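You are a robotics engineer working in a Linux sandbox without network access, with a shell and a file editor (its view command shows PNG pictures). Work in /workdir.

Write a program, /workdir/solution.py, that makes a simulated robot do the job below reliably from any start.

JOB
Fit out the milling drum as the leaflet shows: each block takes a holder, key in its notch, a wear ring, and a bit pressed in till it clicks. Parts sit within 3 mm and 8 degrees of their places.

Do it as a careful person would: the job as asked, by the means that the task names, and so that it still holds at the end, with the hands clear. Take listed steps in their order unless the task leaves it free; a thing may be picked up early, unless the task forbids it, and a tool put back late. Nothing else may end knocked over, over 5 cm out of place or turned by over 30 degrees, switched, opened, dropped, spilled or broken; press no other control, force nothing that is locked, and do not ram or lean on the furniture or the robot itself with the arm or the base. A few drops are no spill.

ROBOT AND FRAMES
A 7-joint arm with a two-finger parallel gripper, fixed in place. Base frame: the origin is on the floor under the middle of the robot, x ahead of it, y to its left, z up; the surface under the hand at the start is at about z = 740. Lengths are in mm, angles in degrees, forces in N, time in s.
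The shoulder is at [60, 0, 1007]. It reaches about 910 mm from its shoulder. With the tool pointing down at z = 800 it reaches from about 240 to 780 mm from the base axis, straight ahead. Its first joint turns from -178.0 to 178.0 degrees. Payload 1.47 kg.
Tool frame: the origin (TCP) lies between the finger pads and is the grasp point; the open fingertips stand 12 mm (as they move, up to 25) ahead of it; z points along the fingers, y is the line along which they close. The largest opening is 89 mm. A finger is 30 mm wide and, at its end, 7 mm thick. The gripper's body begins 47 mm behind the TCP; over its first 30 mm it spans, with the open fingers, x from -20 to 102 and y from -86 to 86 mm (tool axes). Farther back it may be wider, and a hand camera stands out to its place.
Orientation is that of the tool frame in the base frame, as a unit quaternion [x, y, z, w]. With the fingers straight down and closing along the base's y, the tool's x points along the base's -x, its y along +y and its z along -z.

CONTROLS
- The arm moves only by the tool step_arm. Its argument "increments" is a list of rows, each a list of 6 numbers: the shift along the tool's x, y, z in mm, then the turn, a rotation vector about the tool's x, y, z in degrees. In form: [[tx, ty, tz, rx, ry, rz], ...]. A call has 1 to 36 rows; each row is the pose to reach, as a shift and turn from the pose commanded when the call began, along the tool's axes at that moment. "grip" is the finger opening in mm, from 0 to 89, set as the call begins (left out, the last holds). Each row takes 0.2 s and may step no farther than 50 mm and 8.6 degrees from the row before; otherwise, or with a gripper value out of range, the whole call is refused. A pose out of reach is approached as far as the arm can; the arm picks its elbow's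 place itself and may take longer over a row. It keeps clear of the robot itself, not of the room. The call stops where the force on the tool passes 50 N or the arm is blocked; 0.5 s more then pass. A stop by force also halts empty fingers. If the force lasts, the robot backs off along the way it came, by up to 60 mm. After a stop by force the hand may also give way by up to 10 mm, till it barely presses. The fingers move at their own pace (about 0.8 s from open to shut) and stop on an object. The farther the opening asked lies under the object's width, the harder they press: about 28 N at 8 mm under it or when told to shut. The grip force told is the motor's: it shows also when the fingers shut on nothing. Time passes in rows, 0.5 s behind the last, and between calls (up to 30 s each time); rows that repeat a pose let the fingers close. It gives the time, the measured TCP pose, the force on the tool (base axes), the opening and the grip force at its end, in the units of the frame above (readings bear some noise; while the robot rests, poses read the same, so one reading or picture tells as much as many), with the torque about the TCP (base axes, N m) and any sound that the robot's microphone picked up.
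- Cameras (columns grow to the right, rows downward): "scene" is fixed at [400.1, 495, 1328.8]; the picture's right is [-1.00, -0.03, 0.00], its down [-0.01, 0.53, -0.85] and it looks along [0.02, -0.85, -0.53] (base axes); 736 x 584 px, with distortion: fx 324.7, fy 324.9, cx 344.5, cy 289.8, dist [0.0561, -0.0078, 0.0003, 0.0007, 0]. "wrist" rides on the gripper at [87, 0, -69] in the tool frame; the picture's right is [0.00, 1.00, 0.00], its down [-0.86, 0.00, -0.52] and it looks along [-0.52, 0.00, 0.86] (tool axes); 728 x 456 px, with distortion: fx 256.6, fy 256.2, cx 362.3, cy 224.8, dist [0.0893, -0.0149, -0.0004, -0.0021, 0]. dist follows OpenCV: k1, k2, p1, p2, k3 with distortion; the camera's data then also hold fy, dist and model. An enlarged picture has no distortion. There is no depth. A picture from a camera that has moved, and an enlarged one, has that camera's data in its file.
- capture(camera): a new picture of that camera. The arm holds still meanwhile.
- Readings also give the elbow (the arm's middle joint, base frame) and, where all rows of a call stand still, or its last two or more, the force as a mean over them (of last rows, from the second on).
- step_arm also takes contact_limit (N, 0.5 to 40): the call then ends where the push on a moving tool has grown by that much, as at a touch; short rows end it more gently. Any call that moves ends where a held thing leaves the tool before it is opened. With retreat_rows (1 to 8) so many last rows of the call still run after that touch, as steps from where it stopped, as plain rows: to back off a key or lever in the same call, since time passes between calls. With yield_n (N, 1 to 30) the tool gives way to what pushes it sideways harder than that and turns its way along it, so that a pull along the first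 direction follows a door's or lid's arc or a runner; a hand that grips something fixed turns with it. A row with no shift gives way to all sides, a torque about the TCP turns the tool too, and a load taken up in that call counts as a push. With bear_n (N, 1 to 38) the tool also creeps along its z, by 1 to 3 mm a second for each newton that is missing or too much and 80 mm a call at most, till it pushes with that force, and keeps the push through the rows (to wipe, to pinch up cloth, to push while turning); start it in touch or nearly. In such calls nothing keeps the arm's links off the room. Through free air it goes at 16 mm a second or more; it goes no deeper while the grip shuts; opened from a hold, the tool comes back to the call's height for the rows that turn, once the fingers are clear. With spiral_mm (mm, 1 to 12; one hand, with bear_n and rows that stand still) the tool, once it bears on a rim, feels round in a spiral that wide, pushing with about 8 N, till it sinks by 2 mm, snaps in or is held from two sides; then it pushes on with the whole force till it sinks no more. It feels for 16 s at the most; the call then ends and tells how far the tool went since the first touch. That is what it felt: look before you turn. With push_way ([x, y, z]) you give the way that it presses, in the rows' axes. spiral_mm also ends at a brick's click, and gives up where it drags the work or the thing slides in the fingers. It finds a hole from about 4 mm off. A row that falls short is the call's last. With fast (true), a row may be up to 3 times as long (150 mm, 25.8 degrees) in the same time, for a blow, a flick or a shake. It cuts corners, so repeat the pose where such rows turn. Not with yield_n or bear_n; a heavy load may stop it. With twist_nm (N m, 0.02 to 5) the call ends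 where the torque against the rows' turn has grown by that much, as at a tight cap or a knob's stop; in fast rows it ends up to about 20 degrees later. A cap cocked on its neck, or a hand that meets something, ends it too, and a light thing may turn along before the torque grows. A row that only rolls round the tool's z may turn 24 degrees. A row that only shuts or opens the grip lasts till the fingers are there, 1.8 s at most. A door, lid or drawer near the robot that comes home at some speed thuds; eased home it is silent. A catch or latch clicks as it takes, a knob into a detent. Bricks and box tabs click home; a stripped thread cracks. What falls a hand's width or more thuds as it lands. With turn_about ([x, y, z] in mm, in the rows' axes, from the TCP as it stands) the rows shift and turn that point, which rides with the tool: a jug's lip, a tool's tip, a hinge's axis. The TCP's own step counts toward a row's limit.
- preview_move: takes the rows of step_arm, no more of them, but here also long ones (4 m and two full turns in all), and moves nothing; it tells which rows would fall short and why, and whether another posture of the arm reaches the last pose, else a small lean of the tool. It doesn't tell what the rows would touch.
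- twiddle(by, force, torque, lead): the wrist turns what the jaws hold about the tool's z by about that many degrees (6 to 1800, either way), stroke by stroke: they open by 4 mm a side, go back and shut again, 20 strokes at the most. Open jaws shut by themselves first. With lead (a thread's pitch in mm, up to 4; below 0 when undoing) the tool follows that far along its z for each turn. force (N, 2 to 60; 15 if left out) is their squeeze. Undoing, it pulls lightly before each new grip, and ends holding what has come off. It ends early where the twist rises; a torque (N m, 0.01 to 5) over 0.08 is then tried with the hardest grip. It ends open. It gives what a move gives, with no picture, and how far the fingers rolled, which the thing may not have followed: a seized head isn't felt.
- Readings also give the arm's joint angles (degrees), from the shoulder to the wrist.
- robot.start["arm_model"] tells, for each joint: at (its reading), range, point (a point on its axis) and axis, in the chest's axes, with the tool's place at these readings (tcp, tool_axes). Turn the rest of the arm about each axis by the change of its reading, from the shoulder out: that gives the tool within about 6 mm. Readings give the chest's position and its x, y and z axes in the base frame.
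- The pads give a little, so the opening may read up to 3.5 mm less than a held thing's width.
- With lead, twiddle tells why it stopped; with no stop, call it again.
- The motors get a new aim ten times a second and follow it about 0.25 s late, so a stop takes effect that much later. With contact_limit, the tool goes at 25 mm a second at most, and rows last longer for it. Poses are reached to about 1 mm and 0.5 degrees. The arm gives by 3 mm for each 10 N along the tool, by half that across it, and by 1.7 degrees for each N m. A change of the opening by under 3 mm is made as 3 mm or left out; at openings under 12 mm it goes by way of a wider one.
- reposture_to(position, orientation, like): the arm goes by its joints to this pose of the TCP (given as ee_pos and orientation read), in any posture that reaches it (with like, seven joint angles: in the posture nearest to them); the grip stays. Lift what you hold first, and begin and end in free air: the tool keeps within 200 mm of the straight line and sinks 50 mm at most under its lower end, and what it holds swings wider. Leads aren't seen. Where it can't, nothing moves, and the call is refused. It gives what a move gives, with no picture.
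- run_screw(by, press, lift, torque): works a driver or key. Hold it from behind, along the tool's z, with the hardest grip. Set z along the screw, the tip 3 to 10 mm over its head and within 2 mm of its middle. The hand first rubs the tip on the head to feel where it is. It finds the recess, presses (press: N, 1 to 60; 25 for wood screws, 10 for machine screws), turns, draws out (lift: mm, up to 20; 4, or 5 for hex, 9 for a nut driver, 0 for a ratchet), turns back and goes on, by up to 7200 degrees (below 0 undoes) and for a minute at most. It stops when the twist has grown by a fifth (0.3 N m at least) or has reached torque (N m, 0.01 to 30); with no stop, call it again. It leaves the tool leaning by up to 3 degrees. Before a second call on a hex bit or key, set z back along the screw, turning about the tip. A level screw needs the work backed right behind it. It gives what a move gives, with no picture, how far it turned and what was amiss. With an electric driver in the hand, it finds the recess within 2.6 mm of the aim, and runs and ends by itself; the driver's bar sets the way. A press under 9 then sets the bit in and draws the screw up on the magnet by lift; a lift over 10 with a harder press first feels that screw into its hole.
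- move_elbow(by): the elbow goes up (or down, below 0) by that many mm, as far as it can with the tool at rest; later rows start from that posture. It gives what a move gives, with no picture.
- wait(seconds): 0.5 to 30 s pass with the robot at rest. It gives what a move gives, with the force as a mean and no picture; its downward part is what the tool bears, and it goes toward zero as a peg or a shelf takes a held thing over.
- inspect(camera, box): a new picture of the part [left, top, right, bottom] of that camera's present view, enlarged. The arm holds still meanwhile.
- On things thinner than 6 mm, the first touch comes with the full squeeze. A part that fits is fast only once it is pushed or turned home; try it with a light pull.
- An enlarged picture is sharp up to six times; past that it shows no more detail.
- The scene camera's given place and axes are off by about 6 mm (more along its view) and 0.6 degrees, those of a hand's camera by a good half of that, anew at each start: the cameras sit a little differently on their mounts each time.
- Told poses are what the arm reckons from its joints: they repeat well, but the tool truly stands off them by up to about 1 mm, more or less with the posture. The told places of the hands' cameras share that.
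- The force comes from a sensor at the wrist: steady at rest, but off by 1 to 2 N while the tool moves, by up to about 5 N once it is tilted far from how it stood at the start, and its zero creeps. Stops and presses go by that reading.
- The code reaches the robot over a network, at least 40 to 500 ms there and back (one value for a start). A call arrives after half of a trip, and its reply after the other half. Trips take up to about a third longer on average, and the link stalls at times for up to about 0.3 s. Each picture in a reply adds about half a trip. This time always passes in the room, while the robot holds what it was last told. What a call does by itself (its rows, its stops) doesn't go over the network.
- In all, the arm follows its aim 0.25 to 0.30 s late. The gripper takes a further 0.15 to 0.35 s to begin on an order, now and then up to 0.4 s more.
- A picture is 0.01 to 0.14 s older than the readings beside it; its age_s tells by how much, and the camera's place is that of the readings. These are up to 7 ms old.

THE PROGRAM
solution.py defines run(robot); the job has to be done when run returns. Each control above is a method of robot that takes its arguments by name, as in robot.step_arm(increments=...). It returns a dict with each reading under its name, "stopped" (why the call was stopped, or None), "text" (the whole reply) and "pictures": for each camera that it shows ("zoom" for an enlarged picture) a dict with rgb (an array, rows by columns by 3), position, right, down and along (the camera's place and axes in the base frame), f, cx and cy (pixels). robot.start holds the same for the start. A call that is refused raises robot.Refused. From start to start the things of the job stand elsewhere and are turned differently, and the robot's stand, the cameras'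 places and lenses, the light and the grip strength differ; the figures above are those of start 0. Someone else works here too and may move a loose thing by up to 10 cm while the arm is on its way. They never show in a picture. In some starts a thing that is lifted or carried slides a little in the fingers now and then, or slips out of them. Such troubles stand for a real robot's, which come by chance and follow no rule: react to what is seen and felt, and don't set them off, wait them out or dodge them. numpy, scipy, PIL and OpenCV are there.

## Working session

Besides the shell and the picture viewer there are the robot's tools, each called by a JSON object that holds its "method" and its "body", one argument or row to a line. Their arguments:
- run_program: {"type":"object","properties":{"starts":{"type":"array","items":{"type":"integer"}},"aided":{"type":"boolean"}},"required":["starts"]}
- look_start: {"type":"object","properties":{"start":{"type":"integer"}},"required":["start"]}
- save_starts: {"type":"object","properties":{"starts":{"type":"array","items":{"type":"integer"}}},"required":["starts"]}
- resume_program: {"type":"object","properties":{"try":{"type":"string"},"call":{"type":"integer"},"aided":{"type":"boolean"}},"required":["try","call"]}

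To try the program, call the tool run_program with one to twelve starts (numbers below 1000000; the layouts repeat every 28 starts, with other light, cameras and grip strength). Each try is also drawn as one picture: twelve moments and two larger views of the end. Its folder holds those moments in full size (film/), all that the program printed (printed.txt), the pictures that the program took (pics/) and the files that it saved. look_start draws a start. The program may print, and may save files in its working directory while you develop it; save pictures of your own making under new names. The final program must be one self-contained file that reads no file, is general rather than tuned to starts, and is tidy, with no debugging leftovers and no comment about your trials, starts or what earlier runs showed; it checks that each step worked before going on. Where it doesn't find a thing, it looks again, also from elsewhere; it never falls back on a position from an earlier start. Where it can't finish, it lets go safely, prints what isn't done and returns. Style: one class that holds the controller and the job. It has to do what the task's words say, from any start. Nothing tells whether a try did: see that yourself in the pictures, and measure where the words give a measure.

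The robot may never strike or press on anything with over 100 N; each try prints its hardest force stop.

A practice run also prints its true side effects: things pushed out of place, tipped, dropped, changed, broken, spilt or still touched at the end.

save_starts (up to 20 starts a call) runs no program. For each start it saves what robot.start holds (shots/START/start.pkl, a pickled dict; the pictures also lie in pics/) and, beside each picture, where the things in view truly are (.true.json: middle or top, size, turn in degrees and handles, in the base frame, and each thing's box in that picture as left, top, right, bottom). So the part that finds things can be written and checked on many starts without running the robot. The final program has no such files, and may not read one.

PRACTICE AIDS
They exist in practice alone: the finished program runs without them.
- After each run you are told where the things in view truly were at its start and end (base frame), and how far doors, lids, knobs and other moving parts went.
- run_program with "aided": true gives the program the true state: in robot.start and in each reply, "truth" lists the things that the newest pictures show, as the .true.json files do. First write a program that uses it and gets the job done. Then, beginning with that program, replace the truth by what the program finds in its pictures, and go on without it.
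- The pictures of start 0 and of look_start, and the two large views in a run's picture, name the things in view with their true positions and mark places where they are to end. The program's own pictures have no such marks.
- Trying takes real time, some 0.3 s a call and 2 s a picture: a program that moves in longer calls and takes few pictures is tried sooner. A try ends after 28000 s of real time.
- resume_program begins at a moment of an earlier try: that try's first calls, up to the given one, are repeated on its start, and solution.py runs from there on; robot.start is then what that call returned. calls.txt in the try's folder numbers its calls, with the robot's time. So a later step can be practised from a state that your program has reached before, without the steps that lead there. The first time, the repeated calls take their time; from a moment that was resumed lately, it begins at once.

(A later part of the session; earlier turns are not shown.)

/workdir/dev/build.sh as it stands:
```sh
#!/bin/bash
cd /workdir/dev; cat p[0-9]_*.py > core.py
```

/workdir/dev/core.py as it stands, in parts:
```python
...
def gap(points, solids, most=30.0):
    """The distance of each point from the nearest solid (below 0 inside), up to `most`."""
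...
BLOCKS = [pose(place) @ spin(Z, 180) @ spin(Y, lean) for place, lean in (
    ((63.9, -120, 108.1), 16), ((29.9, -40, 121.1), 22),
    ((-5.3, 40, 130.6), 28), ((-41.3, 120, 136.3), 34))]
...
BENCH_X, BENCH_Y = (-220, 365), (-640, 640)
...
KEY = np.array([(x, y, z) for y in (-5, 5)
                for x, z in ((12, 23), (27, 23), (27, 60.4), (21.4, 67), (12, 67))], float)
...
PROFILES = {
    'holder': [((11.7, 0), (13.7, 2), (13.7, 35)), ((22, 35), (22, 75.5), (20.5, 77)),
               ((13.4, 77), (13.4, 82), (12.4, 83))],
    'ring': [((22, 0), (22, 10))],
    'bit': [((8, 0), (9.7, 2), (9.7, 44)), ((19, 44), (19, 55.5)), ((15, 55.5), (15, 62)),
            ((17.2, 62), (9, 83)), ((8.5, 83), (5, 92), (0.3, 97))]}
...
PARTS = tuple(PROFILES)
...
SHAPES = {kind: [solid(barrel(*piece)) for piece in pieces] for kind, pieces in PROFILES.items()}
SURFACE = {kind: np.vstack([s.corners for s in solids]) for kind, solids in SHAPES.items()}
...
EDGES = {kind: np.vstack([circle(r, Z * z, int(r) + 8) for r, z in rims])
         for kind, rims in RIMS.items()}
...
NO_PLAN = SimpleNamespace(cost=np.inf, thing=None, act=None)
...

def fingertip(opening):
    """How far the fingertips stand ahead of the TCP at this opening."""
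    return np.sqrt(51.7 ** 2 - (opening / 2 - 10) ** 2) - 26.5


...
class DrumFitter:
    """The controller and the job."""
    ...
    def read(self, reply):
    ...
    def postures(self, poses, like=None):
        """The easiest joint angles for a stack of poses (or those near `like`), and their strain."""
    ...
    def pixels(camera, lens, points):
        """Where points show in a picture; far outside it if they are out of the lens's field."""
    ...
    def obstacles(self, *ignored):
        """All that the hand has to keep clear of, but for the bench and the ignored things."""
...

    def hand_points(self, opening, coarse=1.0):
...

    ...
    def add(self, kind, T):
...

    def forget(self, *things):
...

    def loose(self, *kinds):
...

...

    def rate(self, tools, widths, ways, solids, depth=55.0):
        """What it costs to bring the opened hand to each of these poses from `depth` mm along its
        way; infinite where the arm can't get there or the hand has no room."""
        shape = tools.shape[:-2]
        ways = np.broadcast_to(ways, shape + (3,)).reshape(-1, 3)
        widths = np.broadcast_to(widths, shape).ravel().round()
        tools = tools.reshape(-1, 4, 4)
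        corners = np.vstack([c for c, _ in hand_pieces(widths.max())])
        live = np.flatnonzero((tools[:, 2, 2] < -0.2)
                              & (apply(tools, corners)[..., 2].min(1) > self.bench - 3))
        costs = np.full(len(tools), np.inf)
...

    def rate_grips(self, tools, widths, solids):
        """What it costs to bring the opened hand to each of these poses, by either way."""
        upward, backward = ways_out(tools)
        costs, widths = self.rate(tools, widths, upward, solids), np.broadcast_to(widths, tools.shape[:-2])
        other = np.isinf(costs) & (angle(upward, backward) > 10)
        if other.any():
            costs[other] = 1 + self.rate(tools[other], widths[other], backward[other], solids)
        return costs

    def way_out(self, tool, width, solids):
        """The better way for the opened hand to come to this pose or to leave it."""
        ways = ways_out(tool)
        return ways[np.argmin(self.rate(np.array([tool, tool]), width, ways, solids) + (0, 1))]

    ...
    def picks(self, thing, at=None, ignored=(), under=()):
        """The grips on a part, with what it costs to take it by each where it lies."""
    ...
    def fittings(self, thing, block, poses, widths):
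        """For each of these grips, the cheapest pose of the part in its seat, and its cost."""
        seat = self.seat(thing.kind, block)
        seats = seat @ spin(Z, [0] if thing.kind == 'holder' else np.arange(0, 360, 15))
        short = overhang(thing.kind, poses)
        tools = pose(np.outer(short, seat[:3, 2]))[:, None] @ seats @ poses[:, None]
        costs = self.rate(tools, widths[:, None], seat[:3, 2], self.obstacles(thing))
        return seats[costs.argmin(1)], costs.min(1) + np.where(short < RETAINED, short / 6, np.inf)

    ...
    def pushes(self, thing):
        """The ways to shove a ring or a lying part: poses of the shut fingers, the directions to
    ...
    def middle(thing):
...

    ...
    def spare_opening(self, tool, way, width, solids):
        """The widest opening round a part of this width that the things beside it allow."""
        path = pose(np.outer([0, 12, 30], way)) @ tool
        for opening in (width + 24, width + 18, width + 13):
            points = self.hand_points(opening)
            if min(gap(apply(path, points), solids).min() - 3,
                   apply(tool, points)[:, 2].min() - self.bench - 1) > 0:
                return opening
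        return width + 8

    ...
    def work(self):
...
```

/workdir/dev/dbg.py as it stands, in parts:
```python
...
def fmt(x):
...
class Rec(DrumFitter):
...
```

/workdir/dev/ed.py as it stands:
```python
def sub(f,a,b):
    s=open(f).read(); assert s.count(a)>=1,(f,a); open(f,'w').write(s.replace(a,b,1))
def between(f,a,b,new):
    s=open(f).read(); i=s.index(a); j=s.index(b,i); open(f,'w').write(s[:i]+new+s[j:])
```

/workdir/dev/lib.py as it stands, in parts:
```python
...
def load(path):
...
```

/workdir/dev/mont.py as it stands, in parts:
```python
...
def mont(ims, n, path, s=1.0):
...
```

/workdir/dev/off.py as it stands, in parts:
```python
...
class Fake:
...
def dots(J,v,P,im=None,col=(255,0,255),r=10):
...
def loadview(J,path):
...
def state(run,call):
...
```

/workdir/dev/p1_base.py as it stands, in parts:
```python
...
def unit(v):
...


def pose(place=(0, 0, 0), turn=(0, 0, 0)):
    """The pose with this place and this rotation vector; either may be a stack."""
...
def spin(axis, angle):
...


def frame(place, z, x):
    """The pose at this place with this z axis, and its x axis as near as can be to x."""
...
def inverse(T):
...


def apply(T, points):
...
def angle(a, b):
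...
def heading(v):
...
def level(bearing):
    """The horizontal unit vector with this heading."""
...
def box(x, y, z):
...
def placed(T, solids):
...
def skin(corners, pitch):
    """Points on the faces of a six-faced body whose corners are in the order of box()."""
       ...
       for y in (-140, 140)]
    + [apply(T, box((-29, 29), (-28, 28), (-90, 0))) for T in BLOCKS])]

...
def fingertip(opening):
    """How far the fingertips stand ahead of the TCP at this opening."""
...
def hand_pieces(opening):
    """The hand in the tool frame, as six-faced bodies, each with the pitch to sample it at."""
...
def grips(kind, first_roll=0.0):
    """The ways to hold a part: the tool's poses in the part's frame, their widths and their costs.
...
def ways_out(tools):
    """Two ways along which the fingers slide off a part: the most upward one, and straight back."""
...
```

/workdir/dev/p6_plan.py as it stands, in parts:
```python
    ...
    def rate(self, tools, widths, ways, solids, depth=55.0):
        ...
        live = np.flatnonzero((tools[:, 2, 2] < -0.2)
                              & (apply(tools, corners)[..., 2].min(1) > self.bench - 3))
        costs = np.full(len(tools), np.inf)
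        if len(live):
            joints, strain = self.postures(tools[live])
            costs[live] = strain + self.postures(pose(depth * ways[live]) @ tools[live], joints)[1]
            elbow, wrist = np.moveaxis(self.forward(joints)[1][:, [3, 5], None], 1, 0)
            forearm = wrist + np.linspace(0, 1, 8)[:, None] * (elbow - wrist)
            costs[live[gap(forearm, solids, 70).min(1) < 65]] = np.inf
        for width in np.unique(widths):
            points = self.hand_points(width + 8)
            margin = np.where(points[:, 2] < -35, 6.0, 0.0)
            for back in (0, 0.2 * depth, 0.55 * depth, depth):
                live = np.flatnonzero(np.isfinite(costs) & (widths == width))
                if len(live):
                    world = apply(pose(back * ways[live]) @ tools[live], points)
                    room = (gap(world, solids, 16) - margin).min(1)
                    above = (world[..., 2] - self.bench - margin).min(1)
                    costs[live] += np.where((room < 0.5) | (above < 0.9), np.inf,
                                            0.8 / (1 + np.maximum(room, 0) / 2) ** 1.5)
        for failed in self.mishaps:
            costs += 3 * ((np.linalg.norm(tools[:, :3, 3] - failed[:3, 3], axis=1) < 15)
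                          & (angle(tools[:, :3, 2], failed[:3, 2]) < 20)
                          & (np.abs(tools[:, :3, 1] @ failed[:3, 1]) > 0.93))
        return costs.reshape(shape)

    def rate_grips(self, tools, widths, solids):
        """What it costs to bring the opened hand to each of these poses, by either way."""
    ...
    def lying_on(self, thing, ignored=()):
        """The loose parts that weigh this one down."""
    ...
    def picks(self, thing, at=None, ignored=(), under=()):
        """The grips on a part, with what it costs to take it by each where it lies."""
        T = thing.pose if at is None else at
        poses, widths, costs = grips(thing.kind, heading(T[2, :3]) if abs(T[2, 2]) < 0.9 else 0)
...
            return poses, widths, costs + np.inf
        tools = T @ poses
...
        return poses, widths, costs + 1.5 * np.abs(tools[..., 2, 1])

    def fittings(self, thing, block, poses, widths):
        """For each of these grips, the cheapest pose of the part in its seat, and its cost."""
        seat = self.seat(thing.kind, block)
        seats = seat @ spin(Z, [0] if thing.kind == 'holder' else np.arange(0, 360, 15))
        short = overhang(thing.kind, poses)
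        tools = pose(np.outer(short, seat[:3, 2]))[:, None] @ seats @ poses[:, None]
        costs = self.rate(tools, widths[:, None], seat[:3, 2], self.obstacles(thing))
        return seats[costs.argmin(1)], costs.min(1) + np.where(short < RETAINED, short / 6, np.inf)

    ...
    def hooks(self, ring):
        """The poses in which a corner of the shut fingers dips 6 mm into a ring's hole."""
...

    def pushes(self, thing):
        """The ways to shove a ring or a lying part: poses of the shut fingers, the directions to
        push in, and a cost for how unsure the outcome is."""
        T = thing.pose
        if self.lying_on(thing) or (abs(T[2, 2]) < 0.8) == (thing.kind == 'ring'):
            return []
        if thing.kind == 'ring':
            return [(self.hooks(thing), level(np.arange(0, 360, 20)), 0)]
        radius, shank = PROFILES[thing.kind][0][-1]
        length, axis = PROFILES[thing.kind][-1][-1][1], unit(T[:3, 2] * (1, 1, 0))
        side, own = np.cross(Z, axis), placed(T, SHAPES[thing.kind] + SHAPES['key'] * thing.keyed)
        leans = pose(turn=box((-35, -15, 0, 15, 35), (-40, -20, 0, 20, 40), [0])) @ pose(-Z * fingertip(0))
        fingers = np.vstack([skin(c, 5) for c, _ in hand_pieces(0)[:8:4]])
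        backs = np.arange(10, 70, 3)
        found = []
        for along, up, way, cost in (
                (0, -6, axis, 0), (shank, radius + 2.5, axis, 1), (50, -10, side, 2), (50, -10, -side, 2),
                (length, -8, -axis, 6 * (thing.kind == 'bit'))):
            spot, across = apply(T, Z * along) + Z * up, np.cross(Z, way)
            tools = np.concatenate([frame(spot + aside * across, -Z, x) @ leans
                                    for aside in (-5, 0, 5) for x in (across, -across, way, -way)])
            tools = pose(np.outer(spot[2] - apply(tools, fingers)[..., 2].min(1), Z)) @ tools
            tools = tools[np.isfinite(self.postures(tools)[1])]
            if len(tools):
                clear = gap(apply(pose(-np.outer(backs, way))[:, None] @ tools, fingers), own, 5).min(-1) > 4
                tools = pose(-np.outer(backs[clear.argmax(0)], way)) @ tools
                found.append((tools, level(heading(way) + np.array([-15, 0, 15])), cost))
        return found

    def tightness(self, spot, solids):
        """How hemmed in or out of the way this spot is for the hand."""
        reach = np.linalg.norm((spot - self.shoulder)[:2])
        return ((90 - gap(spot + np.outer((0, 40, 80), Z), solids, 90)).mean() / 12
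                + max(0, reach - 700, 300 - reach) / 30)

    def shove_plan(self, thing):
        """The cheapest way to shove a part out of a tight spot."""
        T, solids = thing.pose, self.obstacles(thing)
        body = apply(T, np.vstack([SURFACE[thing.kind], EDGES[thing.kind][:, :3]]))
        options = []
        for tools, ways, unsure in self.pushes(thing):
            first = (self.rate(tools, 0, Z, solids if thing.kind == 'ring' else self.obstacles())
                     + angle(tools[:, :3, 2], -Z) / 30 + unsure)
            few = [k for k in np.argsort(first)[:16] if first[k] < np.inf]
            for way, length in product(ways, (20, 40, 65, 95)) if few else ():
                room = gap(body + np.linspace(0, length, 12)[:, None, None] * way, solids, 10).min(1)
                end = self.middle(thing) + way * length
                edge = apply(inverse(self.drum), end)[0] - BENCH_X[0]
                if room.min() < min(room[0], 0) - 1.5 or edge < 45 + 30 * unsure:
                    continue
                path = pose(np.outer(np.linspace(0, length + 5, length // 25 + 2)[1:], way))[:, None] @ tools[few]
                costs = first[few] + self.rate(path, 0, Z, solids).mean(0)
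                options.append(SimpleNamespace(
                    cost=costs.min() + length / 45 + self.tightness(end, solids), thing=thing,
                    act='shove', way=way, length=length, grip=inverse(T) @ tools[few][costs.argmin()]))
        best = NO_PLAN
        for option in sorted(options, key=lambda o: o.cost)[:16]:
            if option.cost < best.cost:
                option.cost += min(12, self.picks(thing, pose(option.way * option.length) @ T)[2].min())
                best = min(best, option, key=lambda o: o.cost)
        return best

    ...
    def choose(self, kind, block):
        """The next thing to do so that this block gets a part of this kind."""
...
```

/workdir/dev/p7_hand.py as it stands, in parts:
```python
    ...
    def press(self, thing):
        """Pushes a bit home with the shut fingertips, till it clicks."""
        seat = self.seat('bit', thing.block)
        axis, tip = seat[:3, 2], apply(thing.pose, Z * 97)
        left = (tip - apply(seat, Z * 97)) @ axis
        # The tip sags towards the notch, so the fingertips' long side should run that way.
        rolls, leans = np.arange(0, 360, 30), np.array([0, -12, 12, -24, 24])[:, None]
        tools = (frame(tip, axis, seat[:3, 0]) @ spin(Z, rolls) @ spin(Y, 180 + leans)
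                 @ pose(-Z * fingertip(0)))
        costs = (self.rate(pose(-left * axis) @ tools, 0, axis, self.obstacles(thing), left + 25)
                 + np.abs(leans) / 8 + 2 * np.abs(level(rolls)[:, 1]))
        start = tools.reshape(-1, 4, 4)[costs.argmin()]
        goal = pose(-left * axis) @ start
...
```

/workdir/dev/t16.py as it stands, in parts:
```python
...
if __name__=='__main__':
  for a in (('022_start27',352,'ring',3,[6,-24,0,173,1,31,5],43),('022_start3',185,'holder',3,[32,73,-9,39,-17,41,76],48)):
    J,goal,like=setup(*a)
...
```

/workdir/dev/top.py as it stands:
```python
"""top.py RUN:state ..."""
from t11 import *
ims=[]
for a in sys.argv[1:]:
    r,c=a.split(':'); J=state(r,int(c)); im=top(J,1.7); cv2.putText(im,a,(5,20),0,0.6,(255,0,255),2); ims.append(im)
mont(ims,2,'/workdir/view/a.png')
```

```bash
cd /workdir/dev; cat > t17.py <<'E'
from off import *
from dbg import fmt
def diag(J,t):
    T=t.pose; S=J.obstacles(t); B=inverse(J.drum); print('at',apply(B,J.middle(t)).round(),'axis',(B@T)[:3,2].round(2),'picks',J.picks(t)[2].min())
    body=apply(T, np.vstack([SURFACE[t.kind], EDGES[t.kind][:, :3]]))
    for tools,ways,u in J.pushes(t):
        first=J.rate(tools,0,Z,J.obstacles()); way=ways[1]
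        print(' way',(B[:3,:3]@way).round(1),u,len(tools),np.isfinite(first).sum(),first.min().round(1),end=' | ')
        for L in (20,40,65,95):
            room=gap(body + np.linspace(0, L, 12)[:, None, None] * way, S, 10).min(1)
            f=np.isfinite(first)
            ok=np.isfinite(J.rate(pose(way*(L+5))@tools[f],0,Z,S)).sum() if f.any() else 0
            print(f'{L}: room {room.min():.0f} tools {ok} pick {J.picks(t,pose(way*L)@T)[2].min():.1f};',end=' ')
        print()
if __name__=='__main__':
  for run,call,kind in (('023_start2',252,'holder'),('023_start2',277,'holder'),('023_start6',749,'bit')):
    J=state(run,call); diag(J,J.loose(kind)[0])
E
python3 t17.py
```

```text
at [246. 342.  23.] axis [ 0.53  0.85 -0.  ] picks inf
 way [ 0.5  0.8 -0. ] 0 101 43 0.3 | 20: room -1 tools 26 pick inf; 40: room -1 tools 18 pick inf; 65: room -1 tools 12 pick inf; 95: room 0 tools 6 pick inf; 
 way [ 0.5  0.8 -0. ] 1 78 48 0.3 | 20: room -1 tools 34 pick inf; 40: room -1 tools 24 pick inf; 65: room -1 tools 15 pick inf; 95: room 0 tools 9 pick inf; 
 way [-0.8  0.5 -0. ] 2 69 0 inf | 20: room 5 tools 0 pick inf; 40: room 5 tools 0 pick 6.9; 65: room 5 tools 0 pick 5.6; 95: room 5 tools 0 pick 3.4; 
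 way [ 0.8 -0.5  0. ] 2 69 27 0.3 | 20: room -10 tools 22 pick inf; 40: room -23 tools 20 pick inf; 65: room -34 tools 3 pick inf; 95: room -38 tools 0 pick inf; 
 way [-0.5 -0.8  0. ] 0 41 6 1.7 | 20: room -5 tools 2 pick inf; 40: room -6 tools 6 pick inf; 65: room -7 tools 6 pick inf; 95: room -6 tools 0 pick 3.5; 
at [285. 392.  22.] axis [ 0.78  0.63 -0.  ] picks inf
 way [ 0.8  0.6 -0. ] 0 60 28 0.3 | 20: room 10 tools 27 pick inf; 40: room 10 tools 20 pick inf; 65: room -4 tools 3 pick inf; 95: room -27 tools 0 pick inf; 
 way [ 0.8  0.6 -0. ] 1 36 23 0.3 | 20: room 10 tools 16 pick inf; 40: room 10 tools 5 pick inf; 65: room -4 tools 0 pick inf; 95: room -27 tools 0 pick inf; 
 way [-0.6  0.8 -0. ] 2 14 0 inf | 20: room 10 tools 0 pick inf; 40: room 10 tools 0 pick inf; 65: room 10 tools 0 pick 4.6; 95: room 10 tools 0 pick 4.2; 
 way [ 0.6 -0.8  0. ] 2 14 1 2.5 | 20: room 10 tools 1 pick inf; 40: room 10 tools 1 pick inf; 65: room -7 tools 1 pick inf; 95: room -29 tools 0 pick inf; 
at [ 130. -133.   20.] axis [ 0.12 -0.99  0.01] picks inf
 way [ 0.1 -1.   0. ] 0 185 4 1.2 | 20: room -2 tools 2 pick inf; 40: room -2 tools 0 pick 1.5; 65: room -2 tools 0 pick 1.0; 95: room -2 tools 0 pick 0.9; 
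 way [ 0.1 -1.   0. ] 1 179 3 0.5 | 20: room -2 tools 0 pick inf; 40: room -2 tools 0 pick 1.5; 65: room -2 tools 0 pick 1.0; 95: room -2 tools 1 pick 0.9; 
 way [ 1.   0.1 -0. ] 2 188 0 inf | 20: room -2 tools 0 pick inf; 40: room -2 tools 0 pick 1.3; 65: room -2 tools 0 pick 1.5; 95: room -16 tools 0 pick 2.2; 
 way [-1.  -0.1  0. ] 2 188 12 0.3 | 20: room -11 tools 6 pick inf; 40: room -17 tools 0 pick inf; 65: room -20 tools 0 pick inf; 95: room -20 tools 0 pick inf; 
 way [-0.1  1.  -0. ] 6 187 39 0.2 | 20: room -3 tools 24 pick inf; 40: room -3 tools 6 pick inf; 65: room -3 tools 0 pick inf; 95: room -3 tools 0 pick inf; 
```

```bash
cd /workdir/dev; cat > t19.py <<'E'
from off import *
run=sys.argv[1]; n=int(run.split('start')[1]); J=DrumFitter(Fake(n)); ims=[]
for k in sys.argv[2:]:
    d=pickle.load(open(f'/workdir/runs/{run}/v{int(k):03d}.pkl','rb')); J.mount=d['mount']; J.drum=d['drum']; J.bench=J.drum[2,3]
    v=loadview(J,f'/workdir/runs/{run}/v{int(k):03d}.pkl'); im=np.clip(v.rgb*1.6,0,255).astype('u1')
    for b in BLOCKS[:2]:
        E=np.vstack([np.linspace((x,y,0),(x,y,-90),10) for x in(-29,29) for y in(-28,28)]+[np.linspace((-29,-28,-90),(-29,28,-90),12)])
        dots(J,v,apply(J.drum@b,E),im,r=24)
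    dots(J,v,apply(J.drum,np.linspace((98.5,-207,10),(98.5,0,10),22)),im,(0,255,0),24)
    ims.append(im); print(k,apply(inverse(J.drum),v.camera[:3,3]).round())
mont(ims,2,'/workdir/view/a.png')
E
python3 t19.py 023_start6 176 177 178 182 183 180
```

```text
176 [ 130. -249.  179.]
177 [237. -26. 239.]
178 [ 133. -144.  182.]
182 [ 220. -167.  181.]
183 [209.  -8. 182.]
180 [210. -26. 182.]
```

View /workdir/view/a.png

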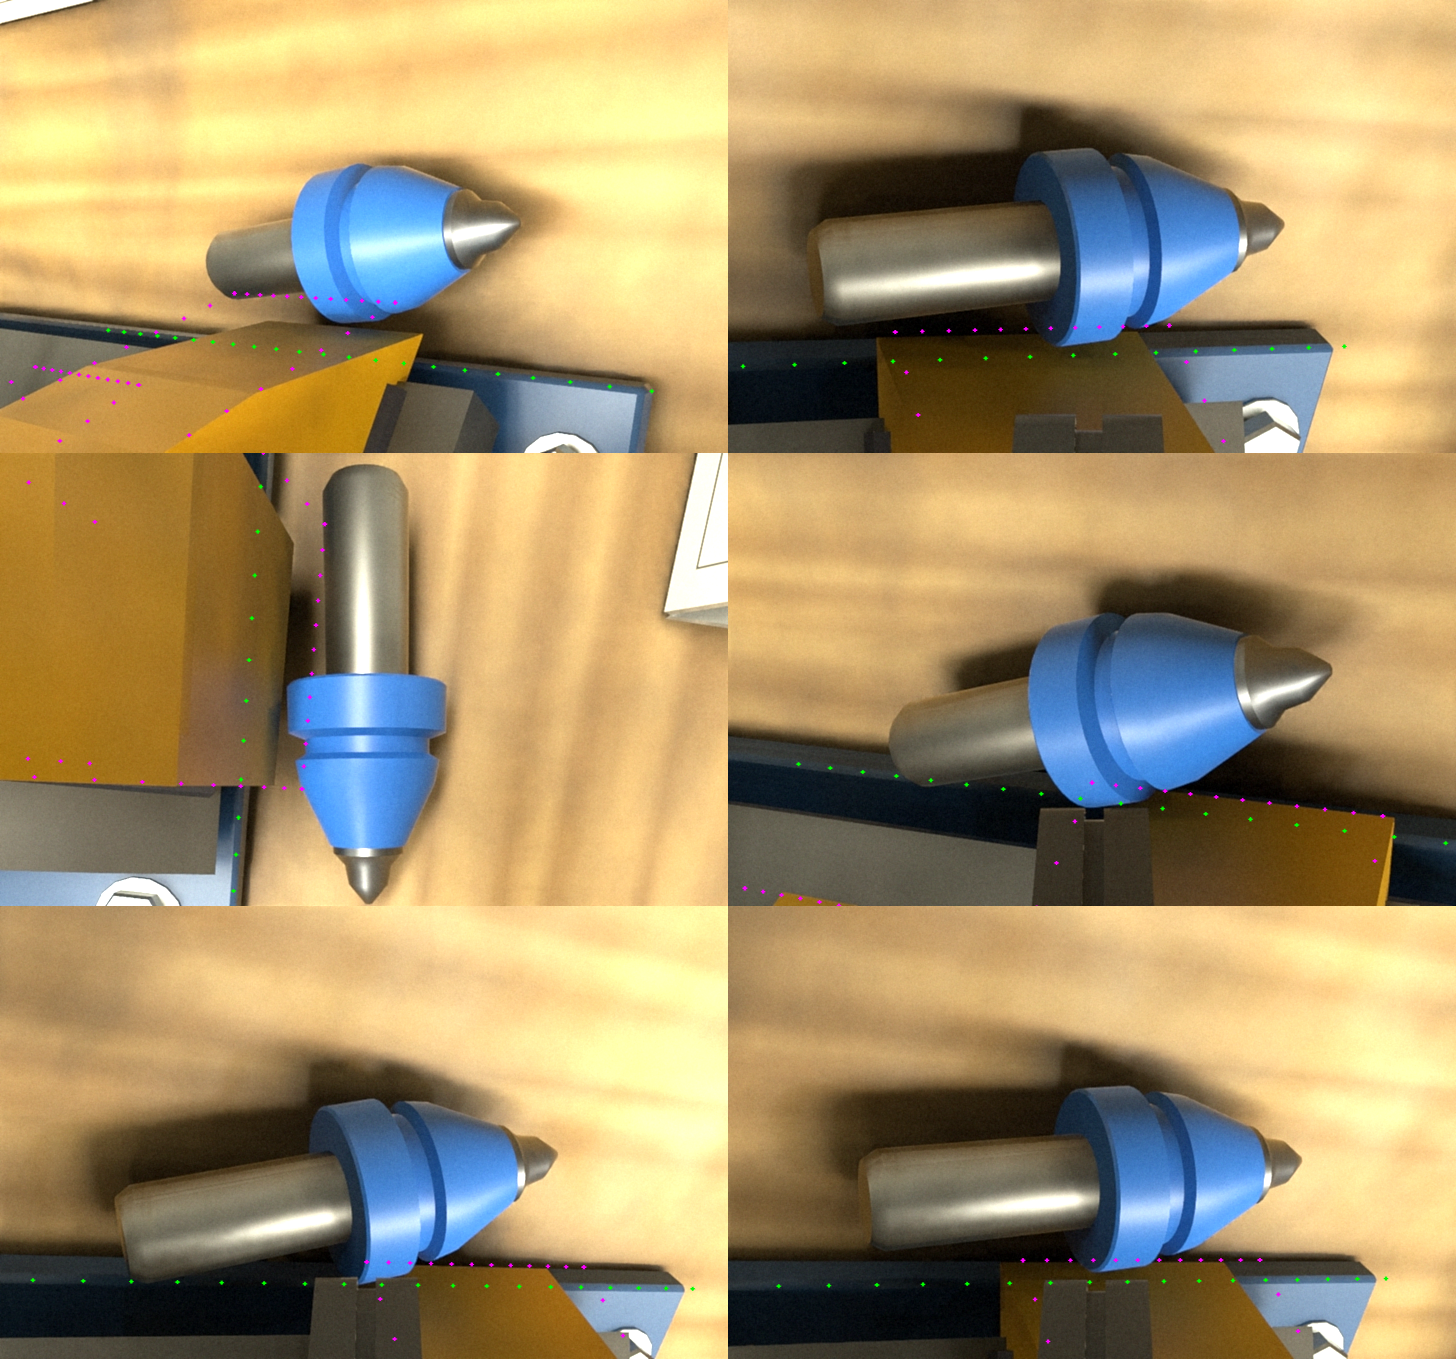

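```bash
cd /workdir/dev; cat > t20.py <<'E'
from off import *
run='023_start6'; J=DrumFitter(Fake(6)); V={}
for k in (176,177,178,182,183):
    d=pickle.load(open(f'/workdir/runs/{run}/v{k:03d}.pkl','rb')); J.mount=d['mount']; J.drum=d['drum']; V[k]=loadview(J,f'/workdir/runs/{run}/v{k:03d}.pkl')
def tri(obs):
    r=least_squares(lambda x:np.concatenate([J.pixels(V[k].camera,V[k].lens,apply(J.drum,x[None]))[0].astype(float)-p for k,p in obs.items()]),[100,-120,40.],diff_step=1e-3)
    print(r.x.round(1),apply(inverse(BLOCKS[0]),r.x).round(1),r.fun.round())
tri({176:(421,335),177:(412,335),178:(275,332),182:(665,366),183:(547,363)})
tri({176:(268,322),177:(149,338),178:(293,90)})
def onplane(k,p,y):
    r=least_squares(lambda x:J.pixels(V[k].camera,V[k].lens,apply(J.drum,np.array([[x[0],y,x[1]]])))[0].astype(float)-p,[100,40.],diff_step=1e-3)
    print(k,p,r.x.round(1),apply(inverse(BLOCKS[0]),[r.x[0],y,r.x[1]]).round(1))
for p in ((421,335),(228,385),(100,440),(378,410)): onplane(176,np.array(p),-148)
E
python3 t20.py; python3 vv.py 023_start6 2 1 176 140 177 139
```

```text
[ 108.  -148.4   17.8] [-17.5  28.4 -99. ] [-0. -1. -0. -2. -3.  1. -0. -0.  1.  2.]
[108.  -92.6  17. ] [-17.3 -27.4 -99.8] [-0. -2. -0. -0. -1.  0.]
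176 [421 335] [107.6  17. ] [-16.9  28.  -99.6]
176 [228 385] [104.8  86.3] [-33.3  28.  -32.2]
176 [100 440] [100.2 114.9] [-36.8  28.   -3.5]
176 [378 410] [91.1 36.6] [ -6.4  28.  -76.2]
```

View /workdir/view/a.png

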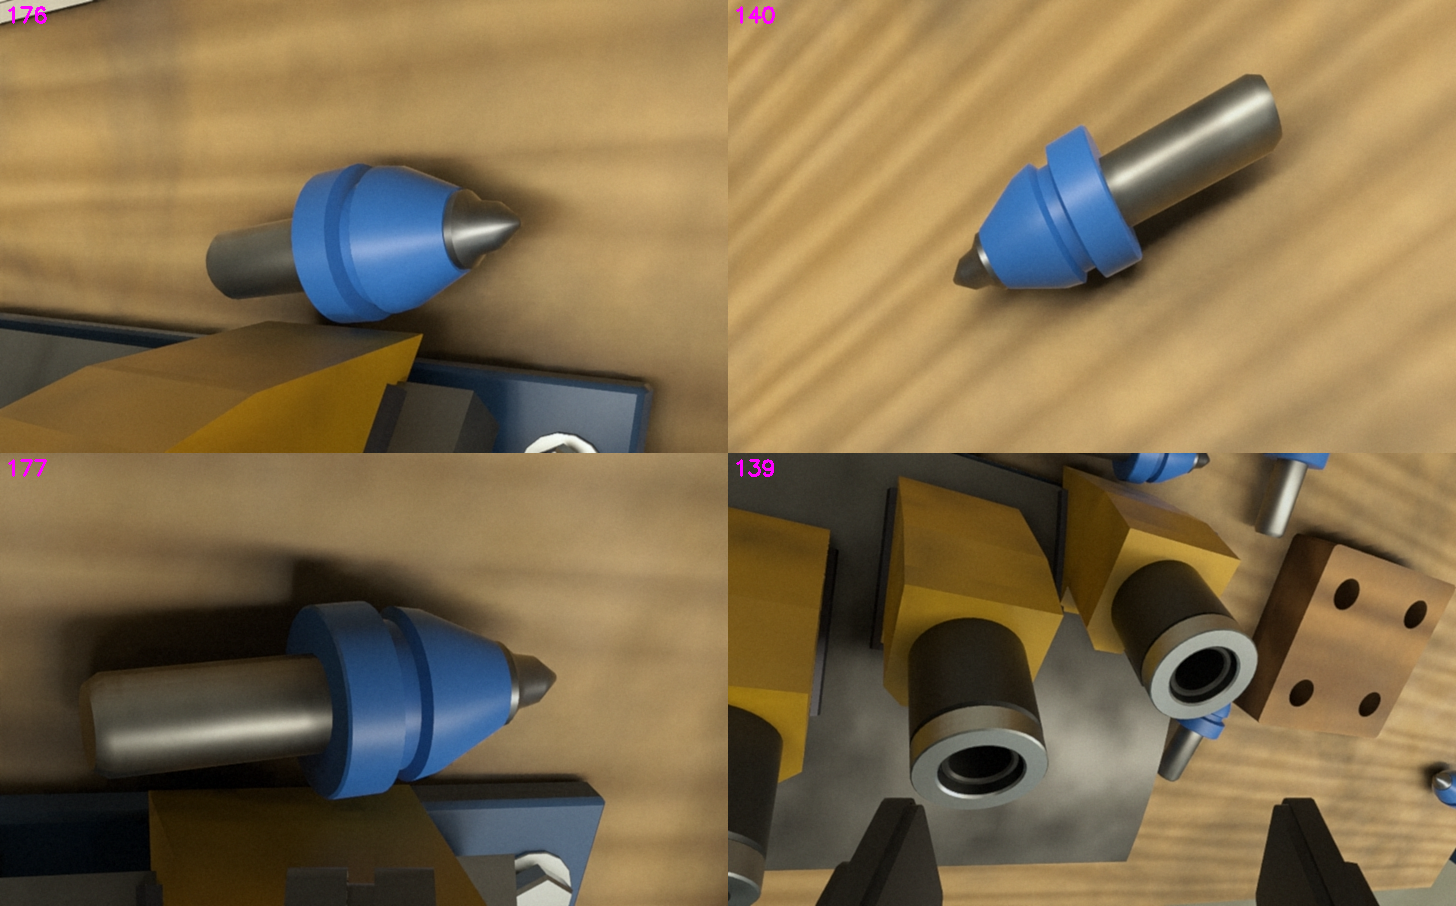

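```bash
cd /workdir/dev; python3 - <<'E'
from ed import *
sub('p1_base.py',"""    + [apply(T, box((-29, 29), (-28, 28), (-90, 0))) for T in BLOCKS])]""",
"""    + [apply(T, [(x, y, z) for y in (-28, 28)
                 for x, z in ((29, 0), (-29, 0), (-30.5, -33), (-17.5, -100), (29, -90))])
       for T in BLOCKS])]""")
E
./build.sh; cat > t21.py <<'E'
from off import *
from t17 import diag
def why(J,t):
    T=t.pose; P,W,C=grips(t.kind,heading(T[2,:3]) if abs(T[2,2])<0.9 else 0); P=P.reshape(-1,4,4); tools=T@P; W=(W+0*C).ravel(); S=J.obstacles(t)
    up=np.flatnonzero(tools[:,2,2]<-0.2); out=[]
    q,st=J.postures(tools[up])
    for k,s,j in zip(up,st,q):
        if not np.isfinite(s): continue
        H=J.hand_points(W[k]+8); w=apply(tools[k],H); m=np.where(H[:,2]<-35,6,0)
        g=gap(w,S,16)-m; a=(w[:,2]-J.bench-m).min(); d=-P[k][2,:3]
        out.append((min(g.min(),a),g.min(),a,s,np.degrees(np.arctan2(d[0],d[2])),W[k],np.degrees(np.arcsin(tools[k][2,1])),*H[g.argmin()],k))
    out=np.array(out)
    for o in out[np.argsort(-out[:,0])[:5]]:
        k=int(o[-1]); H=J.hand_points(W[k]+8); m=np.where(H[:,2]<-35,6,0); print(o[:-1].round(1),end=' ')
        for way in ways_out(tools[k]): print([round((gap(apply(pose(b*way)@tools[k],H),S,16)-m).min()) for b in(11,30,55)],J.postures((pose(55*way)@tools[k])[None])[1].round(1),end=' ')
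        print()
if __name__=='__main__':
  for run,call,kind in (('023_start2',252,'holder'),('023_start2',277,'holder'),('023_start6',749,'bit')):
    J=state(run,call); t=J.loose(kind)[0]; why(J,t)
  diag(J,t)
E
python3 t21.py; python3 vv.py 023_start2 3 0.66 63 64 65 66 69 70
```

```text
[  -0.     2.6   -0.     0.3 -105.    44.    30.    -7.    66.   -38.5] [9, 10, 10] [0.] [9, 10, 10] [0.] 
[  -2.     2.2   -2.     0.7 -105.    44.    30.    -7.    77.   -48.1] [7, 10, 10] [0.3] [7, 10, 10] [0.] 
[  -2.6    4.    -2.6    0.8 -105.    44.    30.    -7.    77.   -48.1] [7, 10, 10] [0.4] [6, 10, 10] [0.] 
[  -3.     0.9   -3.     0.6 -120.    44.    30.   -14.    45.   -15.3] [8, 10, 10] [0.5] [5, 5, 10] [0.6] 
[  -3.4   -1.2   -3.4    0.5 -120.    44.    30.    -7.    66.   -38.5] [6, 10, 10] [0.4] [7, 10, 10] [0.6] 
[   2.4    5.6    2.4    1.3 -135.    44.    15.    -7.    77.   -48.1] [8, 10, 10] [0.8] [3, -3, 10] [0.7] 
[  -0.4   -0.4    1.1    1.  -135.    44.    15.    -7.    77.   -48.1] [2, 6, 10] [0.6] [-3, -3, 10] [0.8] 
[  -2.7   -2.7   -2.2    1.9 -150.    44.    15.   -28.1   52.   -74. ] [0, 5, 10] [1.5] [-6, -13, 6] [1.9] 
[  -3.1   -3.1    2.3    1.8 -150.    44.    15.    -7.    77.   -48.1] [-1, 3, 8] [1.4] [-8, -9, 10] [1.9] 
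[  -4.4    3.3   -4.4    1.3 -135.    44.    15.    -7.    77.   -48.1] [6, 10, 10] [0.8] [0, -5, 7] [0.8] 
[ -8.5  -8.5   0.5   0.  120.   19.4 -15.    2.8 -27.7  17.1] [-5, 0, 9] [0.4] [-5, 1, 9] [0.5] 
[  -8.5   -8.5    0.5    0.  -120.    19.4   15.    -2.8   27.7   17.1] [-5, 0, 9] [0.4] [-5, 1, 9] [0.5] 
[ -8.7  -8.7  -5.6   0.4  30.   38.   -0.   15.5 -30.5  12.6] [-14, -13, -11] [0.2] [-9, -1, 9] [1.] 
[ -8.9  -8.9  -3.    0.1  45.   38.   -0.   15.5 -30.5  12.6] [-14, -13, -11] [0.1] [-9, -5, 10] [0.1] 
[ -9.5  -9.5   1.1   0.  -60.   38.   -0.   -8.5  33.8   4.9] [-14, -13, -11] [0.] [-9, -7, 1] [0.] 
at [ 130. -133.   20.] axis [ 0.12 -0.99  0.01] picks inf
 way [ 0.1 -1.   0. ] 0 185 2 1.1 | 20: room 1 tools 2 pick inf; 40: room 1 tools 0 pick 1.5; 65: room 1 tools 0 pick 1.0; 95: room 1 tools 0 pick 0.9; 
 way [ 0.1 -1.   0. ] 1 179 6 0.4 | 20: room 1 tools 0 pick inf; 40: room 1 tools 0 pick 1.5; 65: room 1 tools 0 pick 1.0; 95: room 1 tools 1 pick 0.9; 
 way [ 1.   0.1 -0. ] 2 188 0 inf | 20: room 1 tools 0 pick 1.4; 40: room 1 tools 0 pick 1.3; 65: room 1 tools 0 pick 1.5; 95: room -16 tools 0 pick 2.2; 
 way [-1.  -0.1  0. ] 2 188 12 0.3 | 20: room -14 tools 6 pick inf; 40: room -21 tools 0 pick inf; 65: room -21 tools 0 pick inf; 95: room -21 tools 0 pick inf; 
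 way [-0.1  1.  -0. ] 6 187 39 0.2 | 20: room -1 tools 22 pick inf; 40: room -2 tools 10 pick inf; 65: room -2 tools 2 pick inf; 95: room -1 tools 0 pick inf; 
```

View /workdir/view/a.png

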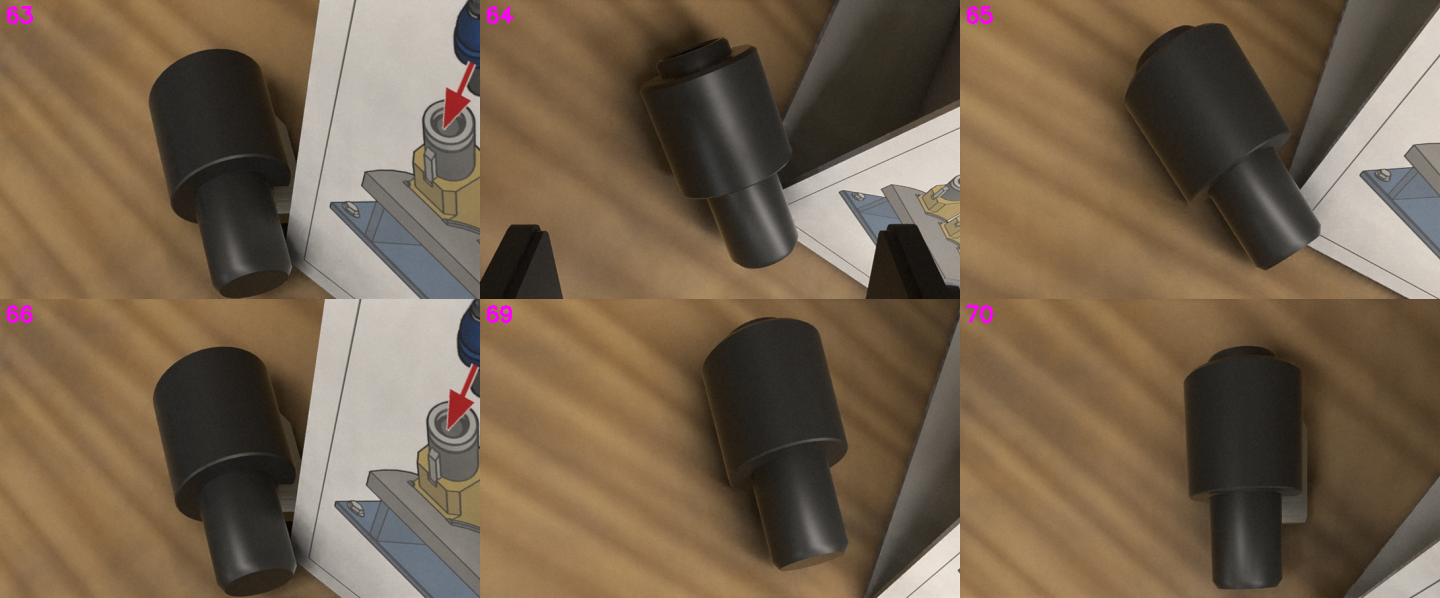

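```bash
cd /workdir/dev; python3 - <<'E'
from ed import *
between('p6_plan.py',"            costs[live[gap(forearm","        for failed in self.mishaps:",'''            room = gap(forearm, solids, 70).min(1)
            costs[live] += np.where(room < 52, np.inf, (70 - room) / 4)
        for width in np.unique(widths):
            points = self.hand_points(width + 8)
            body = points[:, 2] < -35
            for back in (0, 0.2 * depth, 0.55 * depth, depth):
                live = np.flatnonzero(np.isfinite(costs) & (widths == width))
                if len(live):
                    world = apply(pose(back * ways[live]) @ tools[live], points)
                    room = gap(world, solids, 16)
                    fingers = room[:, ~body].min(1)
                    rest = np.minimum(room, world[..., 2] - self.bench)[:, body].min(1)
                    blocked = (fingers < 0.5) | (rest < 2) | (world[..., 2].min(1) < self.bench + 0.9)
                    room = np.maximum(0, np.minimum(fingers, rest - 6))
                    costs[live] += np.where(blocked, np.inf, 0.8 / (1 + room / 2) ** 1.5
                                            + 0.7 * np.maximum(0, 6.5 - rest))
''')
between('p6_plan.py',"        poses, widths, costs = grips(thing.kind, heading","    def fittings(",'''        first_roll = heading(T[2, :3]) if abs(T[2, 2]) < 0.9 else 0
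        for between in (0, 5, 10):
            poses, widths, costs = grips(thing.kind, first_roll + between)
            if at is None and self.lying_on(thing, (*ignored, *under)):
                return poses, widths, costs + np.inf
            tools = T @ poses
            costs = costs + self.rate_grips(tools, widths, self.obstacles(thing, *ignored))
            if costs.min() < np.inf:
                break
        return poses, widths, costs + 1.5 * np.abs(tools[..., 2, 1])

''')
between('p6_plan.py',"    def pushes(","    def tightness(",'''    def pushes(self, thing):
        """The ways to shove a ring or a lying part: poses of the shut fingers, the directions to
        push in, and for each pose a cost for how unsure the outcome is."""
        T = thing.pose
        if self.lying_on(thing) or (abs(T[2, 2]) < 0.8) == (thing.kind == 'ring'):
            return []
        if thing.kind == 'ring':
            return [(self.hooks(thing), level(np.arange(0, 360, 20)), 0)]
        radius, shank = PROFILES[thing.kind][0][-1]
        length, axis = PROFILES[thing.kind][-1][-1][1], unit(T[:3, 2] * (1, 1, 0))
        side, own = np.cross(Z, axis), placed(T, SHAPES[thing.kind] + SHAPES['key'] * thing.keyed)
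        fingers = np.vstack([skin(c, 6) for c, _ in hand_pieces(0)[:8:4]])
        leans = np.arange(-36, 37, 12)
        aside, roll, *lean = np.array(list(product((-6, 0, 6), range(0, 360, 30), leans, leans))).T
        local = (pose(np.outer(aside, Y), np.c_[lean[0], lean[1], 0 * roll]) @ spin(Z, roll)
                 @ pose(-Z * fingertip(0)))
        backs = np.arange(10, 70, 4)
        found = []
        for along, up, way, cost in (
                (0, -6, axis, 0), (shank, radius + 2.5, axis, 1), (50, -10, side, 2), (50, -10, -side, 2),
                (length, -8, -axis, 6 * (thing.kind == 'bit'))):
            spot = apply(T, Z * along) + Z * up
            tools = frame(spot, -Z, way) @ local
            tools = pose(np.outer(spot[2] - apply(tools, fingers)[..., 2].min(1), Z)) @ tools
            fine = self.room(pose(-14 * way) @ tools, self.hand_points(0, 3), self.obstacles(thing), 5) > -2
            if fine.any():
                path = pose(-np.outer(backs, way))[:, None] @ tools[fine]
                clear = gap(apply(path, fingers), own, 5).min(-1) > 4
                found.append((path[clear.argmax(0), np.arange(fine.sum())],
                              level(heading(way) + np.array([-15, 0, 15])),
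                              (cost + np.abs(aside) / 10 + 1.5 * (roll % 90 > 0))[fine]))
        return found

''')
between('p6_plan.py',"        options = []\n        for tools, ways, unsure","        best = NO_PLAN\n        for option in sorted(options, key=lambda o: o.cost)[:16]",'''        lengths, hand, options = np.arange(0, 101, 20), self.hand_points(0, 2), []
        for tools, ways, unsure in self.pushes(thing):
            first = (self.rate(tools, -8, Z, solids if thing.kind == 'ring' else self.obstacles())
                     + angle(tools[:, :3, 2], -Z) / 30 + unsure)
            few = [k for k in np.argsort(first)[:150] if first[k] < np.inf]
            for way in ways if few else ():
                path = pose(np.outer(lengths + 5, way))[:, None] @ tools[few]
                least = np.minimum.accumulate(self.room(path, hand, solids, 10))
                costs = first[few] + np.where(least > 1, (10 - least) / 5, np.inf)
                for length, ends, cost in zip(lengths[1:], path[1:], costs[1:]):
                    room = gap(body + np.linspace(0, length, 12)[:, None, None] * way, solids, 10).min(1)
                    spot = self.middle(thing) + way * length
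                    edge = apply(inverse(self.drum), spot)[0] - BENCH_X[0]
                    if room.min() < min(room[0], 0) - 2 or edge < 45 + 25 * np.min(unsure):
                        break
                    top = np.argsort(cost)[:12]
                    cost = cost[top] + self.rate(ends[top], -8, Z, solids) / 2
                    options.append(SimpleNamespace(
                        cost=cost.min() + length / 45 + self.tightness(spot, solids), thing=thing, act='shove',
                        way=way, length=length, grip=inverse(T) @ tools[few][top[cost.argmin()]]))
''')
sub('p7_hand.py',"self.rate(pose(-left * axis) @ tools, 0, axis,","self.rate(pose(-left * axis) @ tools, -8, axis,")
E
./build.sh; cat > t22.py <<'E'
from off import *
from dbg import fmt
for run,call,kind in (('023_start2',252,'holder'),('023_start2',277,'holder'),('023_start6',749,'bit'),('023_start6',779,'bit')):
    J=state(run,call); t0=time.time()
    try: print(run,call,fmt(J.choose(kind,3)),round(time.time()-t0))
    except Trouble as e: print(e,round(time.time()-t0))
E
python3 t22.py
```

```text
023_start2 252 shift holder at [709. 400. 763.] tilt 90 cost 17.6 pitch -105 w44 goal [ 461. -430.  762.] 0.0 3
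023_start2 277 shift holder at [736. 461. 762.] tilt 90 cost 20.6 pitch -135 w44 goal [ 461. -430.  765.] 0.0 4
found no way to take a bit 9
found no way to take a bit 9/workdir/dev/core.py:260: RuntimeWarning: invalid value encountered in scalar power
  corner = z - 60 - 20 * (opening / 89) ** 0.7
```

```bash
cd /workdir/dev; python3 - <<'E'
from ed import *
s=open('p6_plan.py').read()
i=s.index("    def rate(self"); j=s.index("    def rate_grips(")
blk=s[i:j].replace("widths","openings").replace("for width in","for opening in").replace("(width + 8)","(opening)").replace("== width)","== opening)").replace("bring the opened hand to each of these poses from `depth` mm along its\n        way;","bring the hand to each of these poses from `depth` mm along its way;\n       ")
s=s[:i]+blk+s[j:]
s=s.replace("""        costs, widths = self.rate(tools, widths, upward, solids), np.broadcast_to(widths, tools.shape[:-2])
""","""        openings = np.broadcast_to(widths, tools.shape[:-2]) + 8
        costs = self.rate(tools, openings, upward, solids)
""").replace("self.rate(tools[other], widths[other],","self.rate(tools[other], openings[other],").replace("np.array([tool, tool]), width, ways","np.array([tool, tool]), width + 8, ways").replace("self.rate(tools, widths[:, None], seat","self.rate(tools, widths[:, None] + 8, seat").replace(", -8, Z,",", 0, Z,")
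open('p6_plan.py','w').write(s)
sub('p7_hand.py',"@ tools, -8, axis,","@ tools, 0, axis,")
E
./build.sh; grep -n "self.rate(" core.py | cut -c1-140; python3 t22.py
```

```text
1257:        costs = self.rate(tools, openings, upward, solids)
1260:            costs[other] = 1 + self.rate(tools[other], openings[other], backward[other], solids)
1266:        return ways[np.argmin(self.rate(np.array([tool, tool]), width + 8, ways, solids) + (0, 1))]
1296:        costs = self.rate(tools, widths[:, None] + 8, seat[:3, 2], self.obstacles(thing))
1427:            first = (self.rate(tools, 0, Z, solids if thing.kind == 'ring' else self.obstacles())
1441:                    cost = cost[top] + self.rate(ends[top], 0, Z, solids) / 2
1798:        costs = (self.rate(pose(-left * axis) @ tools, 0, axis, self.obstacles(thing), left + 25)
023_start2 252 shift holder at [709. 400. 763.] tilt 90 cost 17.6 pitch -105 w44 goal [ 461. -430.  762.] 0.0 3
023_start2 277 shift holder at [736. 461. 762.] tilt 90 cost 20.6 pitch -135 w44 goal [ 461. -430.  765.] 0.0 4
023_start6 749 shove bit at [453. 486. 760.] tilt 89 cost 8.9 pitch -113 [ 74. -31.  -0.] 38
023_start6 779 shove bit at [422. 504. 759.] tilt 89 cost 9.2 pitch -89 [ 78. -20.  -0.] 29
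```

```bash
cd /workdir/dev; cat > cover.py <<'E'
"""random placements: cover.py seed count"""
import os; os.environ['OMP_NUM_THREADS']=os.environ['OPENBLAS_NUM_THREADS']='1'
from off import *
from dbg import fmt
seed=int(sys.argv[1]); rng=np.random.default_rng(seed)
S=[('023_start6',749),('023_start2',494),('023_start31',534),('022_start27',352)]
for it in range(int(sys.argv[2])):
    run,call=S[rng.integers(4)]; J=state(run,call); J.mishaps=[]; kind=PARTS[rng.integers(3)]
    J.forget(*J.loose(*PARTS),*[t for t in J.things if t.block==3 and PARTS.index(t.kind)>=PARTS.index(kind)],*[t for t in J.things if t.block is not None and PARTS.index(t.kind)>PARTS.index(kind)])
    while True:
        x,y,a=rng.uniform(-200,260),rng.uniform(-450,450),rng.uniform(0,360); spot=apply(J.drum,[x,y,0])
        if kind=='ring': T=pose(spot)
        else: T=frame(spot+Z*PROFILES[kind][1][0][0],level(a),Z)@spin(Z,rng.uniform(-130,130))@pose(-50*Z)
        g=gap(apply(T,np.vstack([SURFACE[kind],EDGES[kind][:,:3]]+[KEY]*(kind=='holder'))),J.obstacles(),60).min()
        if 0.5<g<30 and np.linalg.norm((spot-J.shoulder)[:2])<800: break
    t=J.add(kind,T); t.keyed=kind=='holder'; t.examined=True; res=[]; t0=time.time(); T0=t.pose
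    for k in range(4):
        try: p=J.choose(kind,3)
        except Trouble: res.append('NONE'); break
        res.append(f'{p.act}:{p.cost:.0f}')
        if p.act!='shove': break
        t.pose=pose(p.way*p.length)@t.pose
    if res[-1][:3] in('NON','sho'): pickle.dump((J.__dict__|dict(robot=None),T0),open(f'cache/bad{seed}_{it}.pkl','wb'))
    print(f'{seed}_{it}',run,kind,np.round([x,y,heading(apply(inverse(J.drum)@T0,Z)-apply(inverse(J.drum)@T0,0*Z)),g,np.linalg.norm((spot-J.shoulder)[:2])]),*res,round(time.time()-t0),flush=True)
E
cp core.py /tmp/core_cover.py; nohup nice python3 cover.py 1 150 > /tmp/cover1.txt 2>&1 &
cat > res.sh <<'E'
#!/bin/bash
# res.sh RUN state : solution.py resumes from that checkpoint
cat > /workdir/solution.py <<F
import sys; sys.path.insert(0,'/workdir/dev')
from dbg import *
def run(robot):
    J=Rec(robot,'/workdir/runs/$1/state$2.pkl'); ${3:-pass}
    J.work()
F
E
chmod +x res.sh; ./res.sh 023_start6 749; tail -3 ../runs/023_start6/calls.txt; grep -n "inspect" ../runs/023_start6/calls.txt | awk '$1>"740" && $1<"752"'
```

```text
842 1707.9 s inspect
843 1710.2 s step_arm
844 1712.4 s step_arm
742:742 1507.0 s inspect
746:746 1513.3 s inspect
751:751 1524.0 s inspect
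```

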